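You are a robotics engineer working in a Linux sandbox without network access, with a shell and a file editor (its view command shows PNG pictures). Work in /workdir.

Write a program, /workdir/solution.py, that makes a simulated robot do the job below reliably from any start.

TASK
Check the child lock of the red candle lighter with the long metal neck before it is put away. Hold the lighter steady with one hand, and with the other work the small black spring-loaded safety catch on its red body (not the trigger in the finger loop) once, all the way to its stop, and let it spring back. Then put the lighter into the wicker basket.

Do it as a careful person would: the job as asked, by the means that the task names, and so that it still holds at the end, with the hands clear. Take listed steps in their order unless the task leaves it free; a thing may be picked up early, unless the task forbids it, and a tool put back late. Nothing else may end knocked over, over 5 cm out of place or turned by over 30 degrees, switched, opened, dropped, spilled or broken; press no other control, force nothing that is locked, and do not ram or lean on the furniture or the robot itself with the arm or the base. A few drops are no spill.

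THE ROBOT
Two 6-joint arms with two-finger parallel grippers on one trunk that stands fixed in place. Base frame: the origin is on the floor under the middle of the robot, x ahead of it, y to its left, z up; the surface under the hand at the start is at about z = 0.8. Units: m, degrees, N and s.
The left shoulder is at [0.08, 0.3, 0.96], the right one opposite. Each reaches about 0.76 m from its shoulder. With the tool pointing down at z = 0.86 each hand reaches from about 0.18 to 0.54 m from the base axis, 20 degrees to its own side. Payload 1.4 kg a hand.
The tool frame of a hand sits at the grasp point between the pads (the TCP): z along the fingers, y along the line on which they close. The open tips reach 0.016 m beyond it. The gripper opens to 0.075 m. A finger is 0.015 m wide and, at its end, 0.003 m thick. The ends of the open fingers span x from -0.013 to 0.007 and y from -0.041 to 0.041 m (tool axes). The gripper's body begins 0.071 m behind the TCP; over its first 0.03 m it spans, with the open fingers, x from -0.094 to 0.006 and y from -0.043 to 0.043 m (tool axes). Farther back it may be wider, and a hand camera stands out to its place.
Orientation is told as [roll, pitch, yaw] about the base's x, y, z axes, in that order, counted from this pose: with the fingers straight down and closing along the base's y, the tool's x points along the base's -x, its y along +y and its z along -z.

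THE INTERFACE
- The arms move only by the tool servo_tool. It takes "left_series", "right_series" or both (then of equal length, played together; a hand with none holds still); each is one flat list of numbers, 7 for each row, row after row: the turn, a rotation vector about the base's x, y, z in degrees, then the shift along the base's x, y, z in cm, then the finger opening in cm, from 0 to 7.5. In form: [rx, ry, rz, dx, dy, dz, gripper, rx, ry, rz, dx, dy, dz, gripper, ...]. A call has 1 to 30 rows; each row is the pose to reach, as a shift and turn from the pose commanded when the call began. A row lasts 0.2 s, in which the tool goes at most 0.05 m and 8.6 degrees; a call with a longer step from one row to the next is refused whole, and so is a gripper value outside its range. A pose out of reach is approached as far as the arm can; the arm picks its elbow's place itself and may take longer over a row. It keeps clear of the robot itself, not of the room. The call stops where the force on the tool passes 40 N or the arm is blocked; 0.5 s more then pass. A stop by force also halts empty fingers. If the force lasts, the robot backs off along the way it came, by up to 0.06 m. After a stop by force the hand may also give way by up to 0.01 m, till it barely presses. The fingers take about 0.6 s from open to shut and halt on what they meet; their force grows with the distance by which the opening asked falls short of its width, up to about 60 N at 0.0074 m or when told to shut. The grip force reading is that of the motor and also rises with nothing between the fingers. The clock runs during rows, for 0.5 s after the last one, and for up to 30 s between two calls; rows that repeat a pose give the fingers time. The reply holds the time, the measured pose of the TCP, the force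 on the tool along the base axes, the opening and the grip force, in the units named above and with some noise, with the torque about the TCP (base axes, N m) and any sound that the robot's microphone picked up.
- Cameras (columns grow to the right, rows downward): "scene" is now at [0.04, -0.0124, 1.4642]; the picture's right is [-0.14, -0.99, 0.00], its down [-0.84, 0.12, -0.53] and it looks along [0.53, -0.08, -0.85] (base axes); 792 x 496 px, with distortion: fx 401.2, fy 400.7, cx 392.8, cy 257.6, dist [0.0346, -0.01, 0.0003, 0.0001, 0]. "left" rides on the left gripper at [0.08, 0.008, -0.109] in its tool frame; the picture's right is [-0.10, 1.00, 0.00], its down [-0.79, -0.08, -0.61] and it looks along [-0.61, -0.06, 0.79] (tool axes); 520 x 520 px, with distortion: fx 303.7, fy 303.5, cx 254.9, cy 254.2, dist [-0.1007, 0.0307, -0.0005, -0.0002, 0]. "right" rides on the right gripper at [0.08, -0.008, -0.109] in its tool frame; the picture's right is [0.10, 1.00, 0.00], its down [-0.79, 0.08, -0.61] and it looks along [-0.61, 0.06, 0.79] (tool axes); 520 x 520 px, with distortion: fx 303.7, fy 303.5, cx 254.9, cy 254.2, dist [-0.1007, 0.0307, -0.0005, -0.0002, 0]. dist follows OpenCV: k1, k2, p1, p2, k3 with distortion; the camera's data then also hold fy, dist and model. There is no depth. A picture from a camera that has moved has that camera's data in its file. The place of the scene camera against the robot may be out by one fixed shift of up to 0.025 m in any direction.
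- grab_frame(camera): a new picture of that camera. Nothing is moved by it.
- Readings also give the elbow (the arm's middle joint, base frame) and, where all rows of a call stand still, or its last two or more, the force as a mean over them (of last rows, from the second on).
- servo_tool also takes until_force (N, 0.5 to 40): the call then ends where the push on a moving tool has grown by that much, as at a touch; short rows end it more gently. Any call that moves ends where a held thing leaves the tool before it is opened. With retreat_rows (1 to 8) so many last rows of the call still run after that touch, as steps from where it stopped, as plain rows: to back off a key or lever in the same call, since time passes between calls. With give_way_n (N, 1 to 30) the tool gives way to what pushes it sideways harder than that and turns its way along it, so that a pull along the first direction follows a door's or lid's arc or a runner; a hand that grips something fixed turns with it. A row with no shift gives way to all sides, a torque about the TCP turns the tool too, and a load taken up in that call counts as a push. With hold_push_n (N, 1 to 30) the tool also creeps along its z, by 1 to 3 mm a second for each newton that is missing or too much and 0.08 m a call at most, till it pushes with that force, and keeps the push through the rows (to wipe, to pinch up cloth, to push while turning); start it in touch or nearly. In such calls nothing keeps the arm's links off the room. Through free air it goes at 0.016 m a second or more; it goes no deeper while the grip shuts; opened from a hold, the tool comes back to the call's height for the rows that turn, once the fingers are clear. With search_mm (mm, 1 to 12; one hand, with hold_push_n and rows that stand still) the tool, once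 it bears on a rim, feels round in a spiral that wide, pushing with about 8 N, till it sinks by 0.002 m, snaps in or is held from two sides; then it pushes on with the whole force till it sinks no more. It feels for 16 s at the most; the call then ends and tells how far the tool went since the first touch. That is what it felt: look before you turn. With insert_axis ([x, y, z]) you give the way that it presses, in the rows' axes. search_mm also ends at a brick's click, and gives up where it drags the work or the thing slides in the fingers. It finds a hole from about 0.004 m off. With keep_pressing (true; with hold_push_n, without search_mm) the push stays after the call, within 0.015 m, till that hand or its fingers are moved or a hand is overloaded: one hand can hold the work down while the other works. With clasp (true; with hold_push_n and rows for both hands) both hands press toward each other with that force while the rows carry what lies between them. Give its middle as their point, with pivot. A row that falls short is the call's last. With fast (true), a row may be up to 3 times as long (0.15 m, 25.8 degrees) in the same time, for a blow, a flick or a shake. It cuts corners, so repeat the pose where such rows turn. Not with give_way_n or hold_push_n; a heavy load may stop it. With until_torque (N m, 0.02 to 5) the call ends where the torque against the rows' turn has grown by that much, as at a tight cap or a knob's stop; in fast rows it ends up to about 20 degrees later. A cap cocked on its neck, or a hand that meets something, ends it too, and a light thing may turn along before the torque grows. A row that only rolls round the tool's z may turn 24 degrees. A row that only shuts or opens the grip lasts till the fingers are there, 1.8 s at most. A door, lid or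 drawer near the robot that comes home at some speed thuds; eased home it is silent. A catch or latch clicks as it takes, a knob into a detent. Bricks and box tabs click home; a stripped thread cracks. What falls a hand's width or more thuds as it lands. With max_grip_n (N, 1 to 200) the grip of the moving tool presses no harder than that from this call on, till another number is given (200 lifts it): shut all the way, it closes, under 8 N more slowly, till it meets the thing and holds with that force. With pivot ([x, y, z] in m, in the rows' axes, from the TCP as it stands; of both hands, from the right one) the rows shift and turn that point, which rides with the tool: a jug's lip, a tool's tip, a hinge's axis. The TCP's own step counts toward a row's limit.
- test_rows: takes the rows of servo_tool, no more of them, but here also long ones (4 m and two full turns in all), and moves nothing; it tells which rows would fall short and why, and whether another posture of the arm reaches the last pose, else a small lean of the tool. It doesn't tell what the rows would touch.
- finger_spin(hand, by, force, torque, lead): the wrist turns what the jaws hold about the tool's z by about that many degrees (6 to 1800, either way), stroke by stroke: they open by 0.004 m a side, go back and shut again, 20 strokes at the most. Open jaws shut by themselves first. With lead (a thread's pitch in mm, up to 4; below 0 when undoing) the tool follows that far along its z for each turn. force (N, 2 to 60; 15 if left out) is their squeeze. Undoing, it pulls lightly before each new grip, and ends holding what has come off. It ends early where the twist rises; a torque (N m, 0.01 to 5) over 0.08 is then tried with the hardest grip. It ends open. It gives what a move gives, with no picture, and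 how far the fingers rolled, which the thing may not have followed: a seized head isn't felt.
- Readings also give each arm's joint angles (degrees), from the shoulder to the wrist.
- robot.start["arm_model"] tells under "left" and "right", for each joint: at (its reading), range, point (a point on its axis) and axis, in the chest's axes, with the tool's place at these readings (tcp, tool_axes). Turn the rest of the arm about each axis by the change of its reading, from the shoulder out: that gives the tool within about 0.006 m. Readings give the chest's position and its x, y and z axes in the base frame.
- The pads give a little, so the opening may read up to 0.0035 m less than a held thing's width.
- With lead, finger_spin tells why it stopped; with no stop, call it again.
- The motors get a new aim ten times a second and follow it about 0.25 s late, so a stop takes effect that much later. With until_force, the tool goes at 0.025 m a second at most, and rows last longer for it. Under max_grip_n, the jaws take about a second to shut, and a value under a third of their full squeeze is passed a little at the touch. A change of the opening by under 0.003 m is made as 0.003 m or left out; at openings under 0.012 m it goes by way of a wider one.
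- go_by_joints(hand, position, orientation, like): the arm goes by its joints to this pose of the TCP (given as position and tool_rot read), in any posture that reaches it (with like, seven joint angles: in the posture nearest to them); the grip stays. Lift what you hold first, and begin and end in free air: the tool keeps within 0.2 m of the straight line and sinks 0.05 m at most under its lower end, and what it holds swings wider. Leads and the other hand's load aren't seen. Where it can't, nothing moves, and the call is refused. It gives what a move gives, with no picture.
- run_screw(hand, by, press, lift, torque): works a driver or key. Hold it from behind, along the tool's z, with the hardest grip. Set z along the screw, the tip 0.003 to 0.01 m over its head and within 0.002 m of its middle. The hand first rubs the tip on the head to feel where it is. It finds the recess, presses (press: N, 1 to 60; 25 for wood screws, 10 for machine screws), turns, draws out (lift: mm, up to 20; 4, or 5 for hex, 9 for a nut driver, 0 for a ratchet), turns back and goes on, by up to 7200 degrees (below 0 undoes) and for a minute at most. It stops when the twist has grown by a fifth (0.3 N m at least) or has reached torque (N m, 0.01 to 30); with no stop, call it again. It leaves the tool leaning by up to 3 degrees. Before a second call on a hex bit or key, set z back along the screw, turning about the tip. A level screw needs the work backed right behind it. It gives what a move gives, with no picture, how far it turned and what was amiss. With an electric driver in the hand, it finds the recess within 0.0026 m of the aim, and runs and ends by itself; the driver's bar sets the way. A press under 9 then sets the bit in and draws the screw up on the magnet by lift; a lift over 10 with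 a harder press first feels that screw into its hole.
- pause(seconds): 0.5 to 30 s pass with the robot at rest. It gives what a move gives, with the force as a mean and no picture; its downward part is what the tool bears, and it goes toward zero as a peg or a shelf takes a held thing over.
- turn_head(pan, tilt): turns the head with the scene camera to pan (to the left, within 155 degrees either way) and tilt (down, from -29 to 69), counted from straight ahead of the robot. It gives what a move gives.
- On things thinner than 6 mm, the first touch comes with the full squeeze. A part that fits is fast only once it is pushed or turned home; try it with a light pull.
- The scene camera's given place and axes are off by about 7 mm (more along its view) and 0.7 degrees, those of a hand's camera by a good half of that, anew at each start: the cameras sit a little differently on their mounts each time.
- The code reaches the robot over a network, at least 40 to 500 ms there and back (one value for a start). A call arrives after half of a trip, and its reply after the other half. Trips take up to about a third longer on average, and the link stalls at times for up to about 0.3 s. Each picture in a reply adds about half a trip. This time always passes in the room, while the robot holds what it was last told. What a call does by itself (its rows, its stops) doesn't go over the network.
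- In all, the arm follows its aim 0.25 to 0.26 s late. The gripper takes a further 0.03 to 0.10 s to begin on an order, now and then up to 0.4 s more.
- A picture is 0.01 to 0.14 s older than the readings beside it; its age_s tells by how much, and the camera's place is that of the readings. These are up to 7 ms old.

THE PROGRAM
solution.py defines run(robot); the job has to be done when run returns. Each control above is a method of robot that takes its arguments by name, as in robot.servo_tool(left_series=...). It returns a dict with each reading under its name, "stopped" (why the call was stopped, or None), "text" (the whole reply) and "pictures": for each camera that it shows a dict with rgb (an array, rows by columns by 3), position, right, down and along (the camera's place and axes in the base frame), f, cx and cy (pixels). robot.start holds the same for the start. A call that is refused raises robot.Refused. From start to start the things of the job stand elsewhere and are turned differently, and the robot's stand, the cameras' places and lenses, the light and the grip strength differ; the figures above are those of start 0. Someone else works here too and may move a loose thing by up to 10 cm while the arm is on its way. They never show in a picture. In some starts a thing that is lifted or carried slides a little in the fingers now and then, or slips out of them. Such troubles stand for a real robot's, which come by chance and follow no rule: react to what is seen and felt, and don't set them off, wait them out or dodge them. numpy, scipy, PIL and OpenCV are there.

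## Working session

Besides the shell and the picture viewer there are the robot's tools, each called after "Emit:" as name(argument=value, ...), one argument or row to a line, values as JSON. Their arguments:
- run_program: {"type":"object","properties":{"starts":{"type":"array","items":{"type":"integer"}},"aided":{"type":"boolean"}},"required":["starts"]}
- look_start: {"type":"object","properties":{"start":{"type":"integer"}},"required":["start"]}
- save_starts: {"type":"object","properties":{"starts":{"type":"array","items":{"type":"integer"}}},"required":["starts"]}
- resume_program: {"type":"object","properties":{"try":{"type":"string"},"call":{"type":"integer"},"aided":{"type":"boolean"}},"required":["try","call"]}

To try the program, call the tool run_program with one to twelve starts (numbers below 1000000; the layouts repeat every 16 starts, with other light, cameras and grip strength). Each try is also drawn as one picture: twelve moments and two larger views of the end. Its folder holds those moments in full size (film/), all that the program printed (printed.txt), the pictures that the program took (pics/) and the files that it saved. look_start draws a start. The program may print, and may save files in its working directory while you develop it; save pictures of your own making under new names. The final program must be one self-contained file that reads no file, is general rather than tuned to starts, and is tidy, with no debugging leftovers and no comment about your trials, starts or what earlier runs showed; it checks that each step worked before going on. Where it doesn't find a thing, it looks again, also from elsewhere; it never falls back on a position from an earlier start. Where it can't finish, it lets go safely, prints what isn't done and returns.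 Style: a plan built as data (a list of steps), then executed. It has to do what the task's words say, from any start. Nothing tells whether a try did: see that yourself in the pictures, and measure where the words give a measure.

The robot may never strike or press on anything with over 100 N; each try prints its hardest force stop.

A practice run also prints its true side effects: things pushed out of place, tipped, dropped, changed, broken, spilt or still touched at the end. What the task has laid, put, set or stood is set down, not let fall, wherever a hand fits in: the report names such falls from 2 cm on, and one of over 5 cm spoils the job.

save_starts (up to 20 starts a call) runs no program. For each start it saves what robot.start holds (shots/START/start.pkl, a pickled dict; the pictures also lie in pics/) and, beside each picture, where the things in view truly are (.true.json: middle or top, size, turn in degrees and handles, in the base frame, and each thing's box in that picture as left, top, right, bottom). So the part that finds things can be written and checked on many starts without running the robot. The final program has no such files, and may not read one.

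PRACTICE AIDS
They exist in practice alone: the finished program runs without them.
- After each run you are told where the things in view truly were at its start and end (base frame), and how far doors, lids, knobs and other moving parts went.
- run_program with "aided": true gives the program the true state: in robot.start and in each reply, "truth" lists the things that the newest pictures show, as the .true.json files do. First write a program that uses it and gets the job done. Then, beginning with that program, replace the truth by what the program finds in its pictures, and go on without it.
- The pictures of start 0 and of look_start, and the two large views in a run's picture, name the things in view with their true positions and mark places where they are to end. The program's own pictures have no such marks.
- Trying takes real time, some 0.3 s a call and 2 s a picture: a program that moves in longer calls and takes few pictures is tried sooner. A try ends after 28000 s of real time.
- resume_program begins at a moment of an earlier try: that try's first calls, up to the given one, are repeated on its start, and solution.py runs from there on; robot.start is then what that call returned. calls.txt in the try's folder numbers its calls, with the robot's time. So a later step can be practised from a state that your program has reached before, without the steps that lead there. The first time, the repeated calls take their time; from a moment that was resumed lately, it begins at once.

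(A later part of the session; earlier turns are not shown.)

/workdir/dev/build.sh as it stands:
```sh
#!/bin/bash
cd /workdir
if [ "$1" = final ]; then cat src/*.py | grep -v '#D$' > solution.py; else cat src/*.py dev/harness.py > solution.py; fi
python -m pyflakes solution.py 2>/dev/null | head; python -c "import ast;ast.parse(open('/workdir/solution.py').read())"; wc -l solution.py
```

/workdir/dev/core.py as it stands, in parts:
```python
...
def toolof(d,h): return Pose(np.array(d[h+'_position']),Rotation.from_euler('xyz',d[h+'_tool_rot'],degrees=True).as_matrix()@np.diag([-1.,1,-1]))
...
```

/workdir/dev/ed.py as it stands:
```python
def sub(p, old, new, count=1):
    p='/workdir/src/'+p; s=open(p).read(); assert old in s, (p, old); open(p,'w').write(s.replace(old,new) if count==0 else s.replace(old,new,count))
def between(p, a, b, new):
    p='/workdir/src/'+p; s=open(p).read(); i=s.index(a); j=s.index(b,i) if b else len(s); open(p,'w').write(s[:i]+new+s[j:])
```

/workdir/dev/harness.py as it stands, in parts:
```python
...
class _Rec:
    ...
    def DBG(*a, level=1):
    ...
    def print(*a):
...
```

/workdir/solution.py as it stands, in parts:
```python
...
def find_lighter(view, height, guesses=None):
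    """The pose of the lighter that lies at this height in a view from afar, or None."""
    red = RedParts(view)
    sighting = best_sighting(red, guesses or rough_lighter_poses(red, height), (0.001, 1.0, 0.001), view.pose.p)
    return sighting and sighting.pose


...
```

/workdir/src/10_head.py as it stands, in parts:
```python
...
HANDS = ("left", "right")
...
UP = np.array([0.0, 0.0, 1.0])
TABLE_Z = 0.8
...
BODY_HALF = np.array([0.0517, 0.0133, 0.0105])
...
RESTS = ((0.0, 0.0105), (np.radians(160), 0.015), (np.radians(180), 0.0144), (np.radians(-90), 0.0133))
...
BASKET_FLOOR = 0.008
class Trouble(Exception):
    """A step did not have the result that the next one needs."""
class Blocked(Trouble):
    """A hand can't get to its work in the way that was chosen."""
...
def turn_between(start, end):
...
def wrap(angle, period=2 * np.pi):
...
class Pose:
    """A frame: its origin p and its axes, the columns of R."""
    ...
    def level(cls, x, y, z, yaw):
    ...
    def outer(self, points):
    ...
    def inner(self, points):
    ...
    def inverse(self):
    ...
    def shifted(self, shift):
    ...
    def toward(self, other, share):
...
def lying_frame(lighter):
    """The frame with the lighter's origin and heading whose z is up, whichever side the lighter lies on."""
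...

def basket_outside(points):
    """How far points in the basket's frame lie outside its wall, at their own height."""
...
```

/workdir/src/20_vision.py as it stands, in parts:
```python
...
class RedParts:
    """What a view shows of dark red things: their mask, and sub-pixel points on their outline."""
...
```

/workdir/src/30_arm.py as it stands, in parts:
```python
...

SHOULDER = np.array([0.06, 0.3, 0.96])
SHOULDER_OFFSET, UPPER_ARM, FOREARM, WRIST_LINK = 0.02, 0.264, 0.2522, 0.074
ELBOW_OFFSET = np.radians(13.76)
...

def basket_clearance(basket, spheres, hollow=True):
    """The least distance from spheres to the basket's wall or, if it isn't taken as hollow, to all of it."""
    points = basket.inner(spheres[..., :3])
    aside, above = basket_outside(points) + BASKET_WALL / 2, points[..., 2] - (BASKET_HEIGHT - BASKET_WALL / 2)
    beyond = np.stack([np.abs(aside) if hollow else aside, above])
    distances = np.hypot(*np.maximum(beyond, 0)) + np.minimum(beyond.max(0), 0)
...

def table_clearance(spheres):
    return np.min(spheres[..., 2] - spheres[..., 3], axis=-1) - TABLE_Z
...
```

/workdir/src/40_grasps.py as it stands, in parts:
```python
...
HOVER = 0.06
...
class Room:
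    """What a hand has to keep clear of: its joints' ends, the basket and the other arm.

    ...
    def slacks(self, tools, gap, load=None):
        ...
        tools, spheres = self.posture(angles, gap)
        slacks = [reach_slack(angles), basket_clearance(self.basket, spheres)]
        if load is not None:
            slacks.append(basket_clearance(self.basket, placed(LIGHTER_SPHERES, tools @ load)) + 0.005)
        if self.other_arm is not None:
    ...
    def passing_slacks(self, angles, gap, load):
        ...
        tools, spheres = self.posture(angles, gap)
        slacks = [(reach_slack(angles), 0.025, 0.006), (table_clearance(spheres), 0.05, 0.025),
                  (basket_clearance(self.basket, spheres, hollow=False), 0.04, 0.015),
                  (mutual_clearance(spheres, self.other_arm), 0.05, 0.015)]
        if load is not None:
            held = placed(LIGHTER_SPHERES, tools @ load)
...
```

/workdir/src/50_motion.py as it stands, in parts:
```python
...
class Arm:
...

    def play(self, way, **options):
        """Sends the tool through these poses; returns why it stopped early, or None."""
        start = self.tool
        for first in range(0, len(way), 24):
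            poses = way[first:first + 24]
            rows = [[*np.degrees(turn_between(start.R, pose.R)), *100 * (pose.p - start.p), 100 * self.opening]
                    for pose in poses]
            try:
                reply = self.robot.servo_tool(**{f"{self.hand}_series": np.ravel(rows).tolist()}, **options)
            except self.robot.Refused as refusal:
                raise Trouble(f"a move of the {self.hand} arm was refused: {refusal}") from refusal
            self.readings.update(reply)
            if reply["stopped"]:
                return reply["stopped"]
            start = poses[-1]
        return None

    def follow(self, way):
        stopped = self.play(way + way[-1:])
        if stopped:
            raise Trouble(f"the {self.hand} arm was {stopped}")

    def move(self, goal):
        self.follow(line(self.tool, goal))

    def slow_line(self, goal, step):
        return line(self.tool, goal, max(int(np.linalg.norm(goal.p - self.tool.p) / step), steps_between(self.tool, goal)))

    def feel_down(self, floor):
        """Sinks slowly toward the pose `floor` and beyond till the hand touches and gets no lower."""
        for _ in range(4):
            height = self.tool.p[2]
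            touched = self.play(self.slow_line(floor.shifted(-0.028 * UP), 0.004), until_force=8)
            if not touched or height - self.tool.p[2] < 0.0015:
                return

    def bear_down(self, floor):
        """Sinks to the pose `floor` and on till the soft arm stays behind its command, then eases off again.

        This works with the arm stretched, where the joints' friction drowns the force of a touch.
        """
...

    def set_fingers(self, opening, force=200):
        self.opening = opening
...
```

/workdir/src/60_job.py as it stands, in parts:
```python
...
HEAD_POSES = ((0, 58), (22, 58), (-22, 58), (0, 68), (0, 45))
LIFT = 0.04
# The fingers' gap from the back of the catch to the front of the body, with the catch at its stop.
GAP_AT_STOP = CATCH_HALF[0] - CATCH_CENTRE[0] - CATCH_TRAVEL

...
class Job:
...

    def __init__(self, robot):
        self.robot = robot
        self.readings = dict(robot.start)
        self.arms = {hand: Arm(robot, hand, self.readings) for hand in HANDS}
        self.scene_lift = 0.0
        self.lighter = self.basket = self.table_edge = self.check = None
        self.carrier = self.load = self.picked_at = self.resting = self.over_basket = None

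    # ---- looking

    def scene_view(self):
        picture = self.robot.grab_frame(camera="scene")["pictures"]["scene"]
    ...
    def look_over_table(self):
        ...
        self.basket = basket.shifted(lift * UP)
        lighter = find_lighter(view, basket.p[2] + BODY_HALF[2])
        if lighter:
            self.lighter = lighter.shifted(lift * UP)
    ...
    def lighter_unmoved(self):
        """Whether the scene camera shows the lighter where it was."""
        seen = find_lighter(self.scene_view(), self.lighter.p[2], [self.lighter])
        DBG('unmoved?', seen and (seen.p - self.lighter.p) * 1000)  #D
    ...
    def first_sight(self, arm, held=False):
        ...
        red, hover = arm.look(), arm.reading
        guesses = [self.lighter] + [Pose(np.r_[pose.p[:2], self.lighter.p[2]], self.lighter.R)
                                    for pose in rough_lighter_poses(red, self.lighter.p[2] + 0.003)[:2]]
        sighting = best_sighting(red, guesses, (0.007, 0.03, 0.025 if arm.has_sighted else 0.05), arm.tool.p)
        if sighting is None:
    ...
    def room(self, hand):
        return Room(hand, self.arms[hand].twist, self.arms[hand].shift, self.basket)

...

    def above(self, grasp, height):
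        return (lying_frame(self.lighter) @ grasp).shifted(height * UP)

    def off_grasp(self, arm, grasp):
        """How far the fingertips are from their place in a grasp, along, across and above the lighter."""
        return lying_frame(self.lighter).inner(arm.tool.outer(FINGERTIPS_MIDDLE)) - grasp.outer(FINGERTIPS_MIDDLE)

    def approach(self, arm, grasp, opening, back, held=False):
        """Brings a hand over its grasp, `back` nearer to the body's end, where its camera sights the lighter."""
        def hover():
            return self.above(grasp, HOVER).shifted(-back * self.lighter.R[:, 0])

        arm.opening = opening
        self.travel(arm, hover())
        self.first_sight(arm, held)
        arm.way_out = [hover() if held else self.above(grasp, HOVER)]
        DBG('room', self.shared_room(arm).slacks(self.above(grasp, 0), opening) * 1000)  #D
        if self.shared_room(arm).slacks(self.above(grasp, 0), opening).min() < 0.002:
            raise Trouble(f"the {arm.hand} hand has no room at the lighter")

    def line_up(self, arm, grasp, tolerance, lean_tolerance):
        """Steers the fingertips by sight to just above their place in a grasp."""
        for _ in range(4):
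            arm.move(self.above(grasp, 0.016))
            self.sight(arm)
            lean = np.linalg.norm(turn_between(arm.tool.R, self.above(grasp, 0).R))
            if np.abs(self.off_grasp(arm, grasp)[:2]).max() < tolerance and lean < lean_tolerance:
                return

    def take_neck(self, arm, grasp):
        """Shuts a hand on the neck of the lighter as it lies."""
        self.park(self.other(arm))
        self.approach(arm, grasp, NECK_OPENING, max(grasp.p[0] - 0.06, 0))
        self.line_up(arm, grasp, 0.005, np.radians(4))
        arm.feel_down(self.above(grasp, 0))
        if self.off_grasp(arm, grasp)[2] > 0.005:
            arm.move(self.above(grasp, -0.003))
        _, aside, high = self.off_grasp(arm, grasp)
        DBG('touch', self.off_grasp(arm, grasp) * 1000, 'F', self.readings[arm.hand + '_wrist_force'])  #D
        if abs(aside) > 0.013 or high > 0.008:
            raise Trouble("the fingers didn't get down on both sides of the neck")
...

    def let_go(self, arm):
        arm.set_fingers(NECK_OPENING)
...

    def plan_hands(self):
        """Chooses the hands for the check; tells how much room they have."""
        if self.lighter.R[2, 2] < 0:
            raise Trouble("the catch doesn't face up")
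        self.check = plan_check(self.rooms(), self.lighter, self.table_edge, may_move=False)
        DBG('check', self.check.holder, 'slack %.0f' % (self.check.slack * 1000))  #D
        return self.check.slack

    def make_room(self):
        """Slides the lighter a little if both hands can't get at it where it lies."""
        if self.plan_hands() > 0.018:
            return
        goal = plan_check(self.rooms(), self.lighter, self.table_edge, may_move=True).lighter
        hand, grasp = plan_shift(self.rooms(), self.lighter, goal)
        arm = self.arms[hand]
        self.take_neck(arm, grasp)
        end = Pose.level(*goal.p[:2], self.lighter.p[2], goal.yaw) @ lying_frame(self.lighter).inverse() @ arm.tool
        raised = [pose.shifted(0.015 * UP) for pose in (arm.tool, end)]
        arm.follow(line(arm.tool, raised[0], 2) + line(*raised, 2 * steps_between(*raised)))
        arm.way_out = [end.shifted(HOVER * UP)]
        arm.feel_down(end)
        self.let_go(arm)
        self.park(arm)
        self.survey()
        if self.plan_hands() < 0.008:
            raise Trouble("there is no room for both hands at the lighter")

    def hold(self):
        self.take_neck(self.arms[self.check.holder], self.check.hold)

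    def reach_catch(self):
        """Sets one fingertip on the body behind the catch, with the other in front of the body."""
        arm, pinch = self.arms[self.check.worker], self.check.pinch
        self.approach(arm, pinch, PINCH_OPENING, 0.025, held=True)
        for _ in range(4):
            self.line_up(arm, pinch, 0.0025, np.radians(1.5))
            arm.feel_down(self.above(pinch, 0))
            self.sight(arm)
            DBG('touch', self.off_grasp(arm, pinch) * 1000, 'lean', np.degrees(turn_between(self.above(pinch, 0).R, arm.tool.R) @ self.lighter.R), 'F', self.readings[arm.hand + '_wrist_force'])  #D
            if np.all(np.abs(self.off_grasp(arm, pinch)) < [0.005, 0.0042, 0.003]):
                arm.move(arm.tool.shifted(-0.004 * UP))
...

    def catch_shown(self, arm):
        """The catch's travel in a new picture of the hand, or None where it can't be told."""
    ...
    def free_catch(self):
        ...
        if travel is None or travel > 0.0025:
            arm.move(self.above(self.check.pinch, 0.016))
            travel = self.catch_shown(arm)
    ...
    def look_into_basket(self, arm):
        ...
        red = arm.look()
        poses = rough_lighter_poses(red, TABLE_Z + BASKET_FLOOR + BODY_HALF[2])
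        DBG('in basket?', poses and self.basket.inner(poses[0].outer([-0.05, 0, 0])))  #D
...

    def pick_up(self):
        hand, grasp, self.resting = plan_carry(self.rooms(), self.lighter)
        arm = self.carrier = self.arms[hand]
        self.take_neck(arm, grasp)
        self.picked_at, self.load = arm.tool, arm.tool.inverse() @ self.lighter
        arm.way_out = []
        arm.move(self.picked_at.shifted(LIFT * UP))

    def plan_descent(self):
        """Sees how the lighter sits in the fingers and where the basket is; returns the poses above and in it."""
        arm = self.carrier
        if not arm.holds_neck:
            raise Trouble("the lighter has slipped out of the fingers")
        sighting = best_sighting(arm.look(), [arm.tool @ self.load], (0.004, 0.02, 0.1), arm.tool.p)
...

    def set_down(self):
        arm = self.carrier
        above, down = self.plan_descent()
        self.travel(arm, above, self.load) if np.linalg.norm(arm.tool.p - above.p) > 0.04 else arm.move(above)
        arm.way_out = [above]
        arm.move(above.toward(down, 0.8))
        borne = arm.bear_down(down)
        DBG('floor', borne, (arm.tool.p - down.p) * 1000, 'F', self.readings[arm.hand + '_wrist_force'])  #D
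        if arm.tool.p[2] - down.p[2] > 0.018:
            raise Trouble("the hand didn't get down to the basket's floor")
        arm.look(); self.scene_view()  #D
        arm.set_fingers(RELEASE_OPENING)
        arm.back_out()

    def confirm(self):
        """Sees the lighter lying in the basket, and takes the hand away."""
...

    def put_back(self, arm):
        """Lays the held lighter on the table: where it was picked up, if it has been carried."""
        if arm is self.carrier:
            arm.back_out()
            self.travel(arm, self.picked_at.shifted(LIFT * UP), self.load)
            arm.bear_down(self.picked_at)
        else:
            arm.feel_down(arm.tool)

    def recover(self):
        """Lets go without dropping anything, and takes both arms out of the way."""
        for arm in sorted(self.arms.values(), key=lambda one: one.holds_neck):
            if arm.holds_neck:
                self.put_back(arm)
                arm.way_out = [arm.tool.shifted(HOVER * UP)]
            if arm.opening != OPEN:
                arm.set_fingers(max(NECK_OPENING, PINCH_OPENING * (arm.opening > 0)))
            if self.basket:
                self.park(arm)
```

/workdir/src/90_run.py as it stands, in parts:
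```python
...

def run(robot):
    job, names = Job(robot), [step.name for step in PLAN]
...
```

```bash
cd /workdir && cat > /tmp/e.py <<'E'
exec(open('/workdir/dev/ed.py').read())
sub('30_arm.py','''def basket_clearance(basket, spheres, hollow=True):
    """The least distance from spheres to the basket's wall or, if it isn't taken as hollow, to all of it."""''','''def basket_clearance(basket, spheres, side=0):
    """The least distance from spheres to the basket's wall; they belong outside it for side 1, inside for -1."""''')
sub('30_arm.py','np.abs(aside) if hollow else aside','side * aside if side else np.abs(aside)')
sub('40_grasps.py','hollow=False','1',0)
sub('40_grasps.py','placed(LIGHTER_SPHERES, tools @ load)) + 0.005','placed(LIGHTER_SPHERES, tools @ load), -1) + 0.005')

between('50_motion.py','    def play(','    def set_fingers','''    def play(self, way, **options):
        """Sends the tool through these poses; returns why it stopped early, or None."""
        start = self.tool
        for first in range(0, len(way), 30):
            poses = way[first:first + 30]
            rows = [[*np.degrees(turn_between(start.R, pose.R)), *100 * (pose.p - start.p), 100 * self.opening]
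                    for pose in poses]
            try:
                reply = self.robot.servo_tool(**{f"{self.hand}_series": np.ravel(rows).tolist()}, **options)
            except self.robot.Refused as refusal:
                raise Blocked(f"a move of the {self.hand} arm was refused: {refusal}") from refusal
            self.readings.update(reply)
            start = poses[-1]
            if reply["stopped"]:
                return reply["stopped"]
            if "out of reach" in reply["text"] and np.linalg.norm(self.tool.p - start.p) > 0.02:
                return "at the end of its reach"
        return None

    def follow(self, way):
        stopped = self.play(way + way[-1:])
        if stopped:
            raise Blocked(f"the {self.hand} arm was {stopped}")

    def move(self, goal):
        self.follow(line(self.tool, goal))

    def slow_line(self, goal, step):
        return line(self.tool, goal, 1 + int(np.linalg.norm(goal.p - self.tool.p) / step))

    def feel_toward(self, goal):
        """Sinks slowly toward a pose that lies below the table till the hand touches and gets no lower."""
        for _ in range(4):
            height = self.tool.p[2]
            touched = self.play(self.slow_line(goal, 0.004), until_force=8)
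            if not touched or height - self.tool.p[2] < 0.0015:
                return

    def bear_down(self, floor):
        """Sinks to the pose `floor` and on till the soft arm stays behind its command, then eases off again.

        This works with the arm stretched, where the joints' friction drowns the force of a touch.
        """
        for depth in (0.02, 0.035):
            aim = floor.shifted(-depth * UP)
            stopped = self.play(self.slow_line(aim, 0.008) + [aim])
            behind = self.tool.p[2] - aim.p[2]
            DBG('bear down', depth, 'behind %.0f' % (behind * 1000), stopped, self.readings[self.hand + '_wrist_force'])  #D
            if stopped:
                return
            if behind > 0.008:
                self.move(self.tool.shifted(0.6 * behind * UP))
                return

''')

between('60_job.py','    def __init__','    # ---- looking','''    def __init__(self, robot):
        self.robot = robot
        self.readings = dict(robot.start)
        self.arms = {hand: Arm(robot, hand, self.readings) for hand in HANDS}
        self.scene_lift = 0.0
        self.rests = RESTS[:1]
        self.setbacks = collections.Counter()
        self.lighter = self.basket = self.table_edge = self.check = self.choice = None
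        self.carrier = self.load = self.picked_at = self.resting = self.over_basket = None

''')
sub('60_job.py','''        lighter = find_lighter(view, basket.p[2] + BODY_HALF[2])
''','''        red = RedParts(view)
        lighter = find_lighter(red, rough_lighter_poses(red, basket.p[2], self.rests))
''')
sub('60_job.py','''find_lighter(self.scene_view(), self.lighter.p[2], [self.lighter])''','''find_lighter(RedParts(self.scene_view()), [self.lighter])''')
sub('60_job.py','''        guesses = [self.lighter] + [Pose(np.r_[pose.p[:2], self.lighter.p[2]], self.lighter.R)
                                    for pose in rough_lighter_poses(red, self.lighter.p[2] + 0.003)[:2]]
''','''        guesses = [self.lighter] + [Pose(np.r_[pose.p[:2], self.lighter.p[2]], self.lighter.R)
                                    for pose in rough_lighter_poses(red, TABLE_Z, [rest_of(self.lighter)])]
''')
sub('10_head.py','''def basket_outside(points):''','''def rest_of(lighter):
    """The way in which the lighter lies."""
    return min(RESTS, key=lambda rest: abs(wrap(rest[0] - np.arctan2(*lighter.R[2, 1:]))))


def basket_outside(points):''')
sub('60_job.py','''        return Room(hand, self.arms[hand].twist, self.arms[hand].shift, self.basket)''','''        return Room(hand, self.arms[hand].twist, self.arms[hand].shift, self.basket, self.table_edge)''')
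between('60_job.py','    def above(','    def let_go','''    def above(self, grasp, height):
        return lying_frame(self.lighter) @ raised(grasp, height)

    def off_grasp(self, arm, grasp):
        """How far the fingertips are along and across the lighter from their way into a grasp, and how high."""
        tips = lying_frame(self.lighter).inner(arm.tool.outer(FINGERTIPS_MIDDLE))
        height = tips[2] - grasp.outer(FINGERTIPS_MIDDLE)[2]
        return tips - raised(grasp, height).outer(FINGERTIPS_MIDDLE) + height * UP

    def approach(self, take, opening, back, held=False):
        """Brings a hand over its grasp, `back` nearer to the body's end, where its camera sights the lighter."""
        def hover():
            return self.above(take.grasp, HOVER).shifted(-back * self.lighter.R[:, 0])

        arm, self.choice = self.arms[take.hand], take.choice
        arm.opening = opening
        self.travel(arm, hover())
        self.first_sight(arm, held)
        arm.way_out = [hover() if held else self.above(take.grasp, HOVER)]
        DBG('room', self.shared_room(arm).slacks([self.above(take.grasp, 0)], opening) * 1000)  #D
        if self.shared_room(arm).slacks([self.above(take.grasp, 0)], opening).min() < 0.002:
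            raise Blocked(f"the {arm.hand} hand has no room at the lighter")

    def line_up(self, arm, grasp, tolerance, lean_tolerance):
        """Steers the fingertips by sight to just above their place in a grasp."""
        for _ in range(4):
            arm.move(self.above(grasp, 0.016 + arm.opening / 2 * abs(grasp.R[2, 1])))
            self.sight(arm)
            lean = np.linalg.norm(turn_between(arm.tool.R, self.above(grasp, 0).R))
            if np.abs(self.off_grasp(arm, grasp)[:2]).max() < tolerance and lean < lean_tolerance:
                return

    def take_neck(self, take):
        """Shuts a hand on the neck of the lighter as it lies."""
        arm, grasp = self.arms[take.hand], take.grasp
        along = grasp.outer(FINGERTIPS_MIDDLE)[0]
        self.park(self.other(arm))
        self.approach(take, NECK_OPENING, max(along - 0.06, 0))
        self.line_up(arm, grasp, 0.005, np.radians(4))
        arm.feel_toward(self.above(grasp, -FEEL_DEPTH))
        if self.off_grasp(arm, grasp)[2] > 0.005:
            arm.move(self.above(grasp, -0.003))
        _, aside, high = self.off_grasp(arm, grasp)
        DBG('touch', self.off_grasp(arm, grasp) * 1000, 'F', self.readings[arm.hand + '_wrist_force'])  #D
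        if abs(aside) > 0.013 or high > 0.008 + arm.opening / 2 * abs(grasp.R[2, 1]):
            raise Blocked("the fingers didn't get down on both sides of the neck")
        if not shows_neck_at(arm.look(), lying_frame(self.lighter), along):
            raise Trouble("the lighter has moved")
        arm.set_fingers(0.0)
        if not arm.holds_neck:
            raise Blocked("the fingers missed the lighter's neck")

''')
sub('60_job.py','LIFT = 0.04\n','LIFT = 0.04\nFEEL_DEPTH = 0.028\n')
between('60_job.py','    def plan_hands','    def catch_shown','''    def plan_hands(self):
        """Chooses the hands for the check; tells how much room they have."""
        if self.lighter.R[2, 2] < 0.5:
            raise Trouble("the catch doesn't face up")
        self.check = plan_check(self.rooms(), self.lighter, self.setbacks, may_move=False)
        DBG('check', self.check.hold.choice, 'slack %.0f' % (self.check.slack * 1000))  #D
        return self.check.slack

    def slide_lighter(self, goal):
        """Takes the lighter by its neck to a place nearby, just clear of the table."""
        take = plan_shift(self.rooms(), self.lighter, goal, self.setbacks)
        arm = self.arms[take.hand]
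        DBG('shift', take.choice, (goal.p - self.lighter.p) * 1000, np.degrees(wrap(goal.yaw - self.lighter.yaw)).round())  #D
        self.take_neck(take)
        end = Pose.level(*goal.p[:2], self.lighter.p[2], goal.yaw) @ lying_frame(self.lighter).inverse() @ arm.tool
        start, finish = (pose.shifted(0.015 * UP) for pose in (arm.tool, end))
        arm.follow(line(arm.tool, start, 2) + line(start, finish, int(2 * strides_between(start, finish)) + 1))
        arm.way_out = [end.shifted(HOVER * UP)]
        arm.feel_toward(end.shifted(-FEEL_DEPTH * UP))
        self.let_go(arm)
        self.park(arm)
        self.survey()

    def make_room(self):
        """Slides the lighter a little if both hands can't get at it where it lies."""
        if self.plan_hands() > 0.018:
            return
        self.slide_lighter(plan_check(self.rooms(), self.lighter, self.setbacks, may_move=True).lighter)
        if self.plan_hands() < 0.008:
            raise Trouble("there is no room for both hands at the lighter")

    def hold(self):
        self.take_neck(self.check.hold)

    def reach_catch(self):
        """Sets one fingertip on the body behind the catch, with the other in front of the body."""
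        arm, pinch = self.arms[self.check.pinch.hand], self.check.pinch.grasp
        self.approach(self.check.pinch, PINCH_OPENING, 0.025, held=True)
        for _ in range(4):
            self.line_up(arm, pinch, 0.0025, np.radians(1.5))
            arm.feel_toward(self.above(pinch, -FEEL_DEPTH))
            self.sight(arm)
            DBG('touch', self.off_grasp(arm, pinch) * 1000, 'lean', np.degrees(turn_between(self.above(pinch, 0).R, arm.tool.R) @ self.lighter.R), 'F', self.readings[arm.hand + '_wrist_force'])  #D
            if np.all(np.abs(self.off_grasp(arm, pinch)) < [0.005, 0.0042, 0.003]):
                arm.move(arm.tool.shifted(-0.004 * UP))
                arm.set_fingers(0.044)
                return
        raise Blocked("the fingertips don't get to the catch")

''')
sub('60_job.py','self.arms[self.check.worker]','self.arms[self.check.pinch.hand]',0)
sub('60_job.py','self.arms[self.check.holder]','self.arms[self.check.hold.hand]',0)
sub('60_job.py','self.above(self.check.pinch, 0.016)','self.above(self.check.pinch.grasp, 0.016)')
sub('60_job.py','rough_lighter_poses(red, TABLE_Z + BASKET_FLOOR + BODY_HALF[2])','rough_lighter_poses(red, TABLE_Z + BASKET_FLOOR, RESTS)')
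between('60_job.py','    def pick_up','    def plan_descent','''    def pick_up(self):
        plan = plan_carry(self.rooms(), self.lighter, self.setbacks)
        if plan is None:
            raise Trouble("no hand can take the lighter from where it lies to the basket's floor")
        take, self.resting = plan
        DBG('carry', take.choice, take.grasp.p * 1000, take.grasp.R[:, 2])  #D
        arm = self.carrier = self.arms[take.hand]
        self.take_neck(take)
        self.picked_at, self.load, self.rests = arm.tool, arm.tool.inverse() @ self.lighter, RESTS
        arm.way_out = []
        arm.move(self.picked_at.shifted(LIFT * self.above(take.grasp, 1).p - LIFT * self.above(take.grasp, 0).p))

''')
between('60_job.py','    def set_down','    def confirm','''    def set_down(self):
        arm = self.carrier
        above, down = self.plan_descent()
        self.travel(arm, above, self.load)
        arm.way_out = [above]
        arm.move(above.toward(down, 0.8))
        arm.bear_down(down)
        DBG('floor', (arm.tool.p - down.p) * 1000, 'F', self.readings[arm.hand + '_wrist_force'])  #D
        if arm.tool.p[2] - down.p[2] > 0.035:
            raise Blocked("the hand didn't get down to the basket's floor")
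        arm.look(); self.scene_view()  #D
        arm.set_fingers(RELEASE_OPENING)
        arm.back_out()

''')
between('60_job.py','    def put_back',None,'''    def put_back(self, arm):
        """Lays the held lighter on the table: where it was picked up, if it has been carried."""
        if arm is self.carrier:
            arm.back_out()
            self.travel(arm, self.picked_at.shifted(LIFT * UP), self.load)
            arm.bear_down(self.picked_at)
        else:
            arm.feel_toward(arm.tool.shifted(-FEEL_DEPTH * UP))
        arm.way_out = [arm.tool.shifted(HOVER * UP)]

    def recover(self):
        """Lets go without dropping anything, and takes both arms out of the way."""
        for arm in sorted(self.arms.values(), key=lambda one: one.holds_neck):
            if arm.holds_neck:
                self.put_back(arm)
            if arm.opening < NECK_OPENING:
                arm.set_fingers(PINCH_OPENING if arm.gap > GAP_AT_STOP - 0.003 else RELEASE_OPENING)
            if self.basket:
                self.park(arm)
''')
between('90_run.py','def run(',None,'''def attempt(name, action, job):
    """Does one step; returns the trouble that it ran into, if any."""
    try:
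        action(job)
    except Trouble as trouble:
        print(f"Trouble in '{name}': {trouble}")
        job.setbacks[job.choice] += isinstance(trouble, Blocked)
        return trouble
    return None


def run(robot):
    job, names = Job(robot), [step.name for step in PLAN]
    troubles = collections.Counter()
    index = 0
    while index < len(PLAN):
        step = PLAN[index]
        DBG('==', step.name)  #D
        if (step.unless and step.unless(job)) or not attempt(step.name, step.action, job):
            index += 1
            continue
        troubles[step] += 1
        clear = any(not attempt("let go and back off", Job.recover, job) for _ in range(3))
        if not clear or troubles[step] == TRIES_PER_STEP:
            print("Not done:", "; ".join(names[index:]))
            return
        index = names.index(step.after_trouble)
    print("Done.")
''')
E
python /tmp/e.py; dev/build.sh; python - <<'E'
import pickle,glob
for run in ['runs/014_start0']:
    st,log=pickle.load(open('/workdir/'+run+'/log.pkl','rb'))
    for k,((n,kw),r) in enumerate(log,1):
        if 'out of reach' in r.get('text',''): print(k,[l for l in r['text'].split('\n') if 'out of reach' in l]); 
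E
cat dev/last.sh
```

```text
1483 solution.py
#!/bin/bash
cd /workdir/runs; n=$(ls | tail -1 | cut -d_ -f1); ls -d ${n}_*
```

```bash
cd /workdir && python - <<'E'
import pickle,glob
for run in sorted(glob.glob('/workdir/runs/01[0-4]_*')):
    try: st,log=pickle.load(open(run+'/log.pkl','rb'))
    except Exception as e: continue
    for k,((n,kw),r) in enumerate(log,1):
        ks=[a for a in r if 'reach' in a]
        if ks: print(run,k,ks,str(r[ks[0]])[:200],'| in text:', 'out of reach' in r.get('text',''), r['stopped'])
E
```

```text
/workdir/runs/013_start4 31 ['left hand out of reach, approached as far as the arm can'] row 6 (row 6: the arm would meet the robot's body; short by 0.003 m and 0.0 degrees) | in text: True stopped in row 6 (left hand): the force on the tool changed by as much as was asked; the commanded pose now lies on the row's line, as far along as the tool got
/workdir/runs/013_start4 32 ['left hand out of reach, approached as far as the arm can'] row 5 (row 5: the arm would meet the robot's body; short by 0.007 m and 0.0 degrees) | in text: True None
/workdir/runs/013_start4 43 ['left hand out of reach, approached as far as the arm can'] row 7 (row 7: the arm would meet the robot's body; short by 0.004 m and 0.0 degrees) | in text: True None
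/workdir/runs/013_start4 54 ['left hand out of reach, approached as far as the arm can'] row 7 (row 7: the arm would meet the robot's body; short by 0.004 m and 0.0 degrees) | in text: True stopped in row 8 (left hand): the force on the tool changed by as much as was asked; the commanded pose now lies on the row's line, as far along as the tool got
/workdir/runs/013_start4 55 ['left hand out of reach, approached as far as the arm can'] row 5 (row 5: the arm would meet the robot's body; short by 0.007 m and 0.0 degrees) | in text: True stopped in row 5 (left hand): the force on the tool changed by as much as was asked; the commanded pose now lies on the row's line, as far along as the tool got
/workdir/runs/014_start1 82 ['left hand out of reach, approached as far as the arm can'] row 7 (row 7: the arm can't take that pose from this posture; short by 0.007 m and 5.0 degrees) | in text: True None
/workdir/runs/014_start1 92 ['left hand out of reach, approached as far as the arm can'] row 19 (row 19: the arm can't take that pose from this posture; short by 0.008 m and 6.0 degrees) | in text: True None
/workdir/runs/014_start1 93 ['left hand out of reach, approached as far as the arm can'] row 2 (row 2: the arm can't take that pose from this posture; short by 0.004 m and 3.0 degrees) | in text: True None
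/workdir/runs/014_start1 98 ['left hand out of reach, approached as far as the arm can'] row 3 (row 3: joint 4 at its end (1 is at the shoulder); short by 0.011 m and 0.0 degrees) | in text: True None
/workdir/runs/014_start1 101 ['left hand out of reach, approached as far as the arm can'] row 22 (row 22: joint 4 at its end (1 is at the shoulder); short by 0.016 m and 4.0 degrees) | in text: True None
/workdir/runs/014_start1 116 ['left hand out of reach, approached as far as the arm can'] row 13 (row 13: the arm can't take that pose from this posture; short by 0.005 m and 3.0 degrees) | in text: True None
/workdir/runs/014_start1 126 ['left hand out of reach, approached as far as the arm can'] row 16 (row 16: the arm can't take that pose from this posture; short by 0.004 m and 3.0 degrees) | in text: True None
/workdir/runs/014_start1 127 ['left hand out of reach, approached as far as the arm can'] row 2 (row 2: the arm can't take that pose from this posture; short by 0.009 m and 6.0 degrees) | in text: True None
/workdir/runs/014_start1 132 ['left hand out of reach, approached as far as the arm can'] row 2 (row 2: joint 4 at its end (1 is at the shoulder); short by 0.02 m and 0.0 degrees) | in text: True None
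/workdir/runs/014_start1 136 ['left hand out of reach, approached as far as the arm can'] row 22 (row 22: joint 4 at its end (1 is at the shoulder); short by 0.012 m and 3.0 degrees) | in text: True None
/workdir/runs/014_start1 150 ['left hand out of reach, approached as far as the arm can'] row 12 (row 12: the arm can't take that pose from this posture; short by 0.008 m and 5.0 degrees) | in text: True None
/workdir/runs/014_start4 37 ['right hand out of reach, approached as far as the arm can'] row 9 (row 9: the arm would meet the other arm; short by 0.009 m and 2.0 degrees) | in text: True None
/workdir/runs/014_start4 39 ['right hand out of reach, approached as far as the arm can'] row 1 (row 1: the arm would meet the other arm; short by 0.022 m and 6.0 degrees) | in text: True None
/workdir/runs/014_start4 41 ['right hand out of reach, approached as far as the arm can'] row 1 (row 1: the arm would meet the other arm; short by 0.022 m and 6.0 degrees) | in text: True None
/workdir/runs/014_start4 43 ['right hand out of reach, approached as far as the arm can'] row 1 (row 1: the arm would meet the other arm; short by 0.022 m and 6.0 degrees) | in text: True None
/workdir/runs/014_start4 45 ['right hand out of reach, approached as far as the arm can'] row 1 (row 1: the arm would meet the other arm; short by 0.024 m and 6.0 degrees) | in text: True None
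/workdir/runs/014_start4 47 ['right hand out of reach, approached as far as the arm can'] row 1 (row 1: the arm would meet the other arm; short by 0.003 m and 1.0 degrees) | in text: True None
/workdir/runs/014_start4 48 ['right hand out of reach, approached as far as the arm can'] row 1 (row 1: the arm would meet the other arm; short by 0.003 m and 1.0 degrees) | in text: True None
/workdir/runs/014_start4 49 ['right hand out of reach, approached as far as the arm can'] row 1 (row 1: the arm would meet the other arm; short by 0.004 m and 1.0 degrees) | in text: True None
/workdir/runs/014_start4 51 ['right hand out of reach, approached as far as the arm can'] row 1 (row 1: the arm would meet the other arm; short by 0.021 m and 6.0 degrees) | in text: True None
/workdir/runs/014_start4 53 ['right hand out of reach, approached as far as the arm can'] row 1 (row 1: the arm would meet the other arm; short by 0.022 m and 6.0 degrees) | in text: True None
/workdir/runs/014_start4 55 ['right hand out of reach, approached as far as the arm can'] row 1 (row 1: the arm would meet the other arm; short by 0.023 m and 6.0 degrees) | in text: True None
/workdir/runs/014_start4 57 ['right hand out of reach, approached as far as the arm can'] row 1 (row 1: the arm would meet the other arm; short by 0.022 m and 6.0 degrees) | in text: True None
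/workdir/runs/014_start4 59 ['right hand out of reach, approached as far as the arm can'] row 1 (row 1: the arm would meet the other arm; short by 0.004 m and 1.0 degrees) | in text: True None
/workdir/runs/014_start4 60 ['right hand out of reach, approached as far as the arm can'] row 1 (row 1: the arm would meet the other arm; short by 0.005 m and 1.0 degrees) | in text: True None
/workdir/runs/014_start4 61 ['right hand out of reach, approached as far as the arm can'] row 1 (row 1: the arm would meet the other arm; short by 0.005 m and 1.0 degrees) | in text: True None
/workdir/runs/014_start4 63 ['right hand out of reach, approached as far as the arm can'] row 1 (row 1: the arm would meet the other arm; short by 0.019 m and 5.0 degrees) | in text: True None
/workdir/runs/014_start4 65 ['right hand out of reach, approached as far as the arm can'] row 1 (row 1: the arm would meet the other arm; short by 0.022 m and 6.0 degrees) | in text: True None
/workdir/runs/014_start4 67 ['right hand out of reach, approached as far as the arm can'] row 1 (row 1: the arm would meet the other arm; short by 0.021 m and 5.0 degrees) | in text: True None
/workdir/runs/014_start4 69 ['right hand out of reach, approached as far as the arm can'] row 1 (row 1: the arm would meet the other arm; short by 0.021 m and 5.0 degrees) | in text: True None
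/workdir/runs/014_start4 71 ['right hand out of reach, approached as far as the arm can'] row 1 (row 1: the arm would meet the other arm; short by 0.004 m and 1.0 degrees) | in text: True None
/workdir/runs/014_start4 72 ['right hand out of reach, approached as far as the arm can'] row 1 (row 1: the arm would meet the other arm; short by 0.004 m and 1.0 degrees) | in text: True None
/workdir/runs/014_start4 73 ['right hand out of reach, approached as far as the arm can'] row 1 (row 1: the arm would meet the other arm; short by 0.004 m and 1.0 degrees) | in text: True None
/workdir/runs/014_start4 75 ['right hand out of reach, approached as far as the arm can'] row 1 (row 1: the arm would meet the other arm; short by 0.02 m and 5.0 degrees) | in text: True None
/workdir/runs/014_start4 77 ['right hand out of reach, approached as far as the arm can'] row 1 (row 1: the arm would meet the other arm; short by 0.02 m and 5.0 degrees) | in text: True None
/workdir/runs/014_start4 79 ['right hand out of reach, approached as far as the arm can'] row 1 (row 1: the arm would meet the other arm; short by 0.02 m and 5.0 degrees) | in text: True None
/workdir/runs/014_start4 81 ['right hand out of reach, approached as far as the arm can'] row 1 (row 1: the arm would meet the other arm; short by 0.018 m and 5.0 degrees) | in text: True None
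/workdir/runs/014_start4 83 ['right hand out of reach, approached as far as the arm can'] row 1 (row 1: the arm would meet the other arm; short by 0.005 m and 1.0 degrees) | in text: True None
/workdir/runs/014_start4 84 ['right hand out of reach, approached as far as the arm can'] row 1 (row 1: the arm would meet the other arm; short by 0.004 m and 1.0 degrees) | in text: True None
/workdir/runs/014_start4 85 ['right hand out of reach, approached as far as the arm can'] row 1 (row 1: the arm would meet the other arm; short by 0.005 m and 1.0 degrees) | in text: True None
/workdir/runs/014_start4 88 ['right hand out of reach, approached as far as the arm can'] row 1 (row 1: the arm would meet the other arm; short by 0.022 m and 6.0 degrees) | in text: True None
/workdir/runs/014_start4 90 ['left hand out of reach, approached as far as the arm can'] row 5 (row 5: the arm would meet the robot's body; short by 0.006 m and 0.0 degrees) | in text: True None
/workdir/runs/014_start4 101 ['left hand out of reach, approached as far as the arm can'] row 7 (row 7: the arm would meet the robot's body; short by 0.007 m and 0.0 degrees) | in text: True stopped in row 7 (left hand): the force on the tool changed by as much as was asked; the commanded pose now lies on the row's line, as far along as the tool got
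/workdir/runs/014_start4 105 ['right hand out of reach, approached as far as the arm can'] row 9 (row 9: the arm would meet the other arm; short by 0.014 m and 4.0 degrees) | in text: True None
/workdir/runs/014_start4 109 ['left hand out of reach, approached as far as the arm can'] row 5 (row 5: the arm would meet the robot's body; short by 0.007 m and 0.0 degrees) | in text: True stopped in row 6 (left hand): the force on the tool changed by as much as was asked; the commanded pose now lies on the row's line, as far along as the tool got
/workdir/runs/014_start4 118 ['left hand out of reach, approached as far as the arm can'] row 7 (row 7: the arm would meet the robot's body; short by 0.007 m and 0.0 degrees) | in text: True stopped in row 7 (left hand): the force on the tool changed by as much as was asked; the commanded pose now lies on the row's line, as far along as the tool got
/workdir/runs/014_start4 160 ['right hand out of reach, approached as far as the arm can'] row 4 (row 4: joint 4 at its end (1 is at the shoulder); short by 0.012 m and 1.0 degrees) | in text: True None
```

```bash
cd /workdir && cat > dev/t6.py <<'E'
exec(open('/workdir/dev/core.py').read())
for run in sorted(glob.glob('runs/01[0-4]_*')):
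    try: st,log=pickle.load(open(run+'/log.pkl','rb'))
    except Exception: continue
    best=(1,)
    for k,((n,kw),r) in enumerate(log,1):
        if n!='servo_tool': continue
        h='left' if 'left_series' in kw else 'right'
        S=Room(h,np.zeros(3),np.zeros(3),None,0).spheres(toolof(r,h),max(r[h+'_finger_gap'],0))
        d=np.hypot(S[:,0],S[:,1])-S[:,3]; i=d.argmin()
        best=min(best,(round(d[i],3),k,h,int(i),S[i].round(3).tolist()))
        ks=[a for a in r if 'reach' in a]
        if ks and 'body' in r[ks[0]]: print('  ',run,k,h,r[h+'_position'],r[h+'_tool_rot'],int(i),S[i].round(3),d[i].round(3))
    print(run,best)
E
python dev/t6.py; python -c "
import pickle;st=pickle.load(open('/workdir/shots/0/start.pkl','rb'));print({k:(v if k not in ('pictures','text') else '') for k,v in st.items() if k!='arm_model'}.keys()); print(st['arm_model'].keys())"
```

```text
runs/010_start0 (np.float64(0.152), 38, 'right', 68, [0.177, -0.099, 1.117, 0.05])
runs/010_start3 (np.float64(0.165), 18, 'left', 68, [0.172, 0.13, 1.15, 0.05])
runs/010_start6 (np.float64(0.205), 3, 'left', 68, [0.175, 0.186, 1.182, 0.05])
runs/010_start7 (np.float64(0.174), 44, 'right', 68, [0.188, -0.122, 1.133, 0.05])
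runs/013_start0 (np.float64(0.236), 14, 'left', 71, [0.148, 0.241, 1.191, 0.047])
runs/013_start1 (np.float64(0.211), 15, 'right', 68, [0.187, -0.182, 1.175, 0.05])
runs/013_start2 (np.float64(0.192), 6, 'left', 67, [0.173, 0.17, 1.107, 0.05])
   runs/013_start4 31 left [0.2581, -0.0936, 0.8224] [-2.4, -27.6, 13.1] 71 [0.154 0.066 1.136 0.047] 0.121
   runs/013_start4 32 left [0.2595, -0.096, 0.8219] [-3.1, -27.7, 13.5] 71 [0.155 0.066 1.136 0.047] 0.121
   runs/013_start4 43 left [0.257, -0.0958, 0.822] [-3.2, -26.8, 13.6] 71 [0.155 0.067 1.136 0.047] 0.121
   runs/013_start4 54 left [0.2593, -0.0954, 0.8227] [-3.2, -26.7, 13.5] 71 [0.156 0.067 1.137 0.047] 0.123
   runs/013_start4 55 left [0.2603, -0.0977, 0.8229] [-3.8, -26.9, 13.7] 71 [0.156 0.067 1.136 0.047] 0.123
runs/013_start4 (np.float64(0.12), 29, 'left', 71, [0.155, 0.062, 1.136, 0.047])
runs/014_start0 (np.float64(0.186), 43, 'right', 67, [0.181, -0.151, 1.083, 0.05])
runs/014_start1 (np.float64(0.147), 108, 'left', 68, [0.174, 0.093, 1.112, 0.05])
runs/014_start2 (np.float64(0.177), 16, 'left', 68, [0.168, 0.153, 1.168, 0.05])
   runs/014_start4 90 left [0.2647, -0.089, 0.8212] [-3.2, -28.0, 13.7] 71 [0.157 0.071 1.137 0.047] 0.125
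   runs/014_start4 101 left [0.2627, -0.085, 0.8217] [-1.6, -27.4, 12.5] 71 [0.157 0.071 1.138 0.047] 0.126
   runs/014_start4 109 left [0.2622, -0.0838, 0.8216] [-1.4, -27.5, 12.2] 71 [0.157 0.071 1.138 0.047] 0.125
   runs/014_start4 118 left [0.259, -0.0834, 0.825] [-12.3, -27.2, 16.7] 72 [0.157 0.074 1.133 0.047] 0.127
runs/014_start4 (np.float64(0.119), 29, 'left', 71, [0.153, 0.065, 1.139, 0.047])
dict_keys(['stopped', 'text', 'time_s', 'left_position', 'left_tool_rot', 'left_wrist_force', 'left_moment', 'left_finger_gap', 'left_finger_force', 'left_joint angles', 'left_elbow', 'right_position', 'right_tool_rot', 'right_wrist_force', 'right_moment', 'right_finger_gap', 'right_finger_force', 'right_joint angles', 'right_elbow', 'chest position', 'chest axes', 'head pan, tilt', 'pictures'])
dict_keys(['left', 'right'])
```

```bash
cd /workdir && ls runs/014_start4 runs/014_start4/film; head -40 runs/014_start4/dbg.txt
```

```text
runs/014_start4:
calls.txt
dbg.txt
film
film.png
log.pkl
pics
printed.txt
solution.py

runs/014_start4/film:
00_0s.png
01_17s.png
02_33s.png
03_47s.png
04_65s.png
05_87s.png
06_104s.png
07_125s.png
08_146s.png
09_187s.png
10_214s.png
11_249s.png
[0] == find the lighter and the basket
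        truth 1 -0.0 -0.0 [0.329, -0.053, 0.81] -153.0 0
[1] survey lighter [ 0.364 -0.064  0.81 ] -153.1 up 1 basket [ 0.611 -0.098  0.8  ] 92.2 edge 0.260
[1] == make room for both hands
[1] check left slack 16
[4] first sight right q 1.00 error [ 12.2 -17.6  -1.1] shift [ 12.2 -17.6  -1.1] twist [-0.195  0.461 -1.133]
[5] unmoved? [-1.2  1.9 -0. ]
[5] room [108.2  61.1 270. ]
[13] touch [-1.8 -1.3  2.8] F [-2.2, -1.9, 1.4]
[14] shows 1.0 0.0
        truth 22 -0.0 -0.0 [0.357, -0.059, 0.81] -168.0 0
[22] survey lighter [ 0.388 -0.076  0.81 ] -168.6 up 1 basket [ 0.61  -0.098  0.8  ] 92.3 edge 0.261
[22] check left slack 25
[22] == hold the lighter steady
[24] first sight left q 0.75 error [12.7 -7.9 -1.4] shift [12.7 -7.9 -1.4] twist [ 1.8 -1.3 -0.2]
[25] unmoved? None
[27] unmoved? [-0.025  0.187 -0.032]
[28] room [102.6 162.9 132. ]
[30] sight left q 0.66 offset [ 8.   0.6 -0.4] twist [ 1.8 -1.8 -0.2] tip [122.    4.2   5.7]
[34] touch [-0.1 -5.2  5. ] F [1.7, -3.9, 1.0]
[35] shows 0.89970654 0.0
[36] == set the fingers at the catch
        truth 38 -0.0 -0.0 [0.357, -0.053, 0.811] -169.0 0
[38] first sight right q 0.66 error [10.3  5.   5. ] shift [ 22.5 -12.6   4. ] twist [-0.8  1.9 -1.3]
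[38] room [26.4 20.8 28.8]
[40] sight right q 0.59 offset [-0.462 -0.415 -0.577] twist [-0.9  2.1 -1.2] tip [ 40.3 147.6 105.8]
[42] sight right q 0.65 offset [ 0.357  0.187 -0.579] twist [-0.8  2.2 -1.3] tip [ 41.  147.5 106.3]
[44] sight right q 0.69 offset [-0.444  0.529 -0.041] twist [-0.7  2.4 -1.2] tip [ 40.1 148.3 106.4]
[46] sight right q 0.64 offset [-0.697 -0.253 -0.622] twist [-0.8  2.7 -1.2] tip [ 39.2 148.2 107.1]
[50] sight right q 0.64 offset [ 0.357  0.353 -0.857] twist [-0.7  2.9 -1.1] tip [ 38.2 147.6 108.2]
[50] touch [ 58.2 147.6  99.2] lean [ 5.5 -6.2 46.9] F [-0.2, -0.8, 0.7]
[52] sight right q 0.66 offset [-0.43  -0.275 -0.42 ] twist [-0.8  3.  -1.1] tip [ 37.5 147.4 108.6]
[54] sight right q 0.62 offset [-0.593 -0.149 -0.551] twist [-0.9  3.2 -1.1] tip [ 36.6 147.5 109.1]
        truth 56 -0.0 -0.0 [0.357, -0.056, 0.811] -169.0 0
[56] sight right q 0.64 offset [ 0.675 -0.97  -0.024] twist [-1.1  3.1 -1.1] tip [ 37.6 146.3 109.2]
[58] sight right q 0.61 offset [-0.321  0.337 -0.909] twist [-1.2  3.2 -1.1] tip [ 37.2 146.8 110.1]
[62] sight right q 0.64 offset [-0.574 -0.209 -0.503] twist [-1.3  3.4 -1.1] tip [ 36.3 146.7 110.7]
[62] touch [ 56.3 146.7 101.7] lean [ 5.8 -6.9 47.2] F [-0.2, -0.7, -0.5]
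[64] sight right q 0.63 offset [ 0.18   0.072 -0.595] twist [-1.3  3.5 -1.1] tip [ 36.5 146.7 111.3]
[66] sight right q 0.65 offset [-0.602  0.726 -0.886] twist [-1.3  3.8 -1. ] tip [ 35.7 147.6 112.2]
```

```bash
cd /workdir && cat > /tmp/e.py <<'E'
exec(open('/workdir/dev/ed.py').read())
sub('30_arm.py','''def table_clearance(spheres):''','''def trunk_clearance(spheres):
    return np.min(np.hypot(spheres[..., 0], spheres[..., 1]) - spheres[..., 3], axis=-1) - TRUNK_RADIUS


def table_clearance(spheres):''')
sub('30_arm.py','SHOULDER = np.array([0.06, 0.3, 0.96])\n','TRUNK_RADIUS = 0.12\nSHOULDER = np.array([0.06, 0.3, 0.96])\n')
sub('40_grasps.py','slacks = [reach_slack(angles), basket_clearance(self.basket, spheres)]','slacks = [np.minimum(reach_slack(angles), trunk_clearance(spheres)), basket_clearance(self.basket, spheres)]')
sub('40_grasps.py','''        slacks = [(reach_slack(angles), 0.025, 0.006), (table_clearance(spheres), 0.05, 0.025),
''','''        slacks = [(reach_slack(angles), 0.025, 0.006),
                  (trunk_clearance(spheres), 0.025, 0.006),
                  (table_clearance(spheres), 0.05, 0.025),
''')
sub('40_grasps.py',"its joints' ends, the basket and the other arm","its joints' ends, the trunk, the table, the basket and the other arm")
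E
python /tmp/e.py; dev/build.sh; python dev/p5.py 0 0 1 4 15
```

```text
1490 solution.py
0 left slack 27 | ('carry', 'left', 1, 0) x54 [-0.07 -0.   -1.  ] t 0.1 0.7
   hold n14 z0.92 [68, 119, 58, 124, 331] 0.1s pinch n12 z0.93 [23, 82, 74, 84, 58] 0.1s
   carry n14 z1.00 [17, 97, 47, 41, 250, 47, 33, 13] rise@138 0.8s deliv [12.  2. 25.] back n20 z1.02 [25, 129, 110, 37, 353] 0.3s
1 left slack -58 -> right 28 move [-34.  51.] -1 by ('shift', 'right', 1) x26 z[ 0.  0. -1.] | ('carry', 'left', 1, 0) x25 [ 0.09 -0.01 -1.  ] t 0.5 1.0
   hold n12 z0.92 [70, 115, 58, 113, 309] 0.1s pinch n13 z0.93 [8, 91, 74, 54, 58] 0.1s
   carry n13 z1.01 [17, 95, 55, 59, 150, 51, 33, 27] rise@149 0.8s deliv [13. 11. 27.] back n17 z1.01 [25, 133, 110, 41, 282] 0.8s
4 right slack 16 -> right 28 move [-13.   2.] 24 by ('shift', 'left', 1) x26 z[ 0.  0. -1.] | ('carry', 'right', 1, 0) x27 [-0.06  0.03 -1.  ] t 0.3 0.9
   hold n10 z0.92 [73, 107, 58, 68, 329] 0.1s pinch n14 z0.94 [7, 73, 74, 30, 58] 0.5s
   carry n12 z0.99 [17, 91, 55, 36, 224, 53, 33, 32] rise@158 0.9s deliv [17. 27. 30.] back n16 z1.00 [27, 128, 110, 35, 338] 0.3s
15 left slack 9 -> left 27 move [28. 21.] -5 by ('shift', 'right', -1) x19 z[ 0.  0. -1.] | ('carry', 'right', -1, 0) x18 [ 0.09 -0.03 -1.  ] t 0.4 0.9
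   hold n20 z0.93 [63, 88, 58, 40, 245] 0.3s pinch n10 z0.93 [59, 30, 74, 40, 58] 0.4s
   carry n11 z1.00 [17, 59, 53, 36, 175, 47, 33, 11] rise@130 1.0s deliv [17. 27. 30.] back n16 z1.00 [25, 109, 110, 33, 253] 0.3s
```

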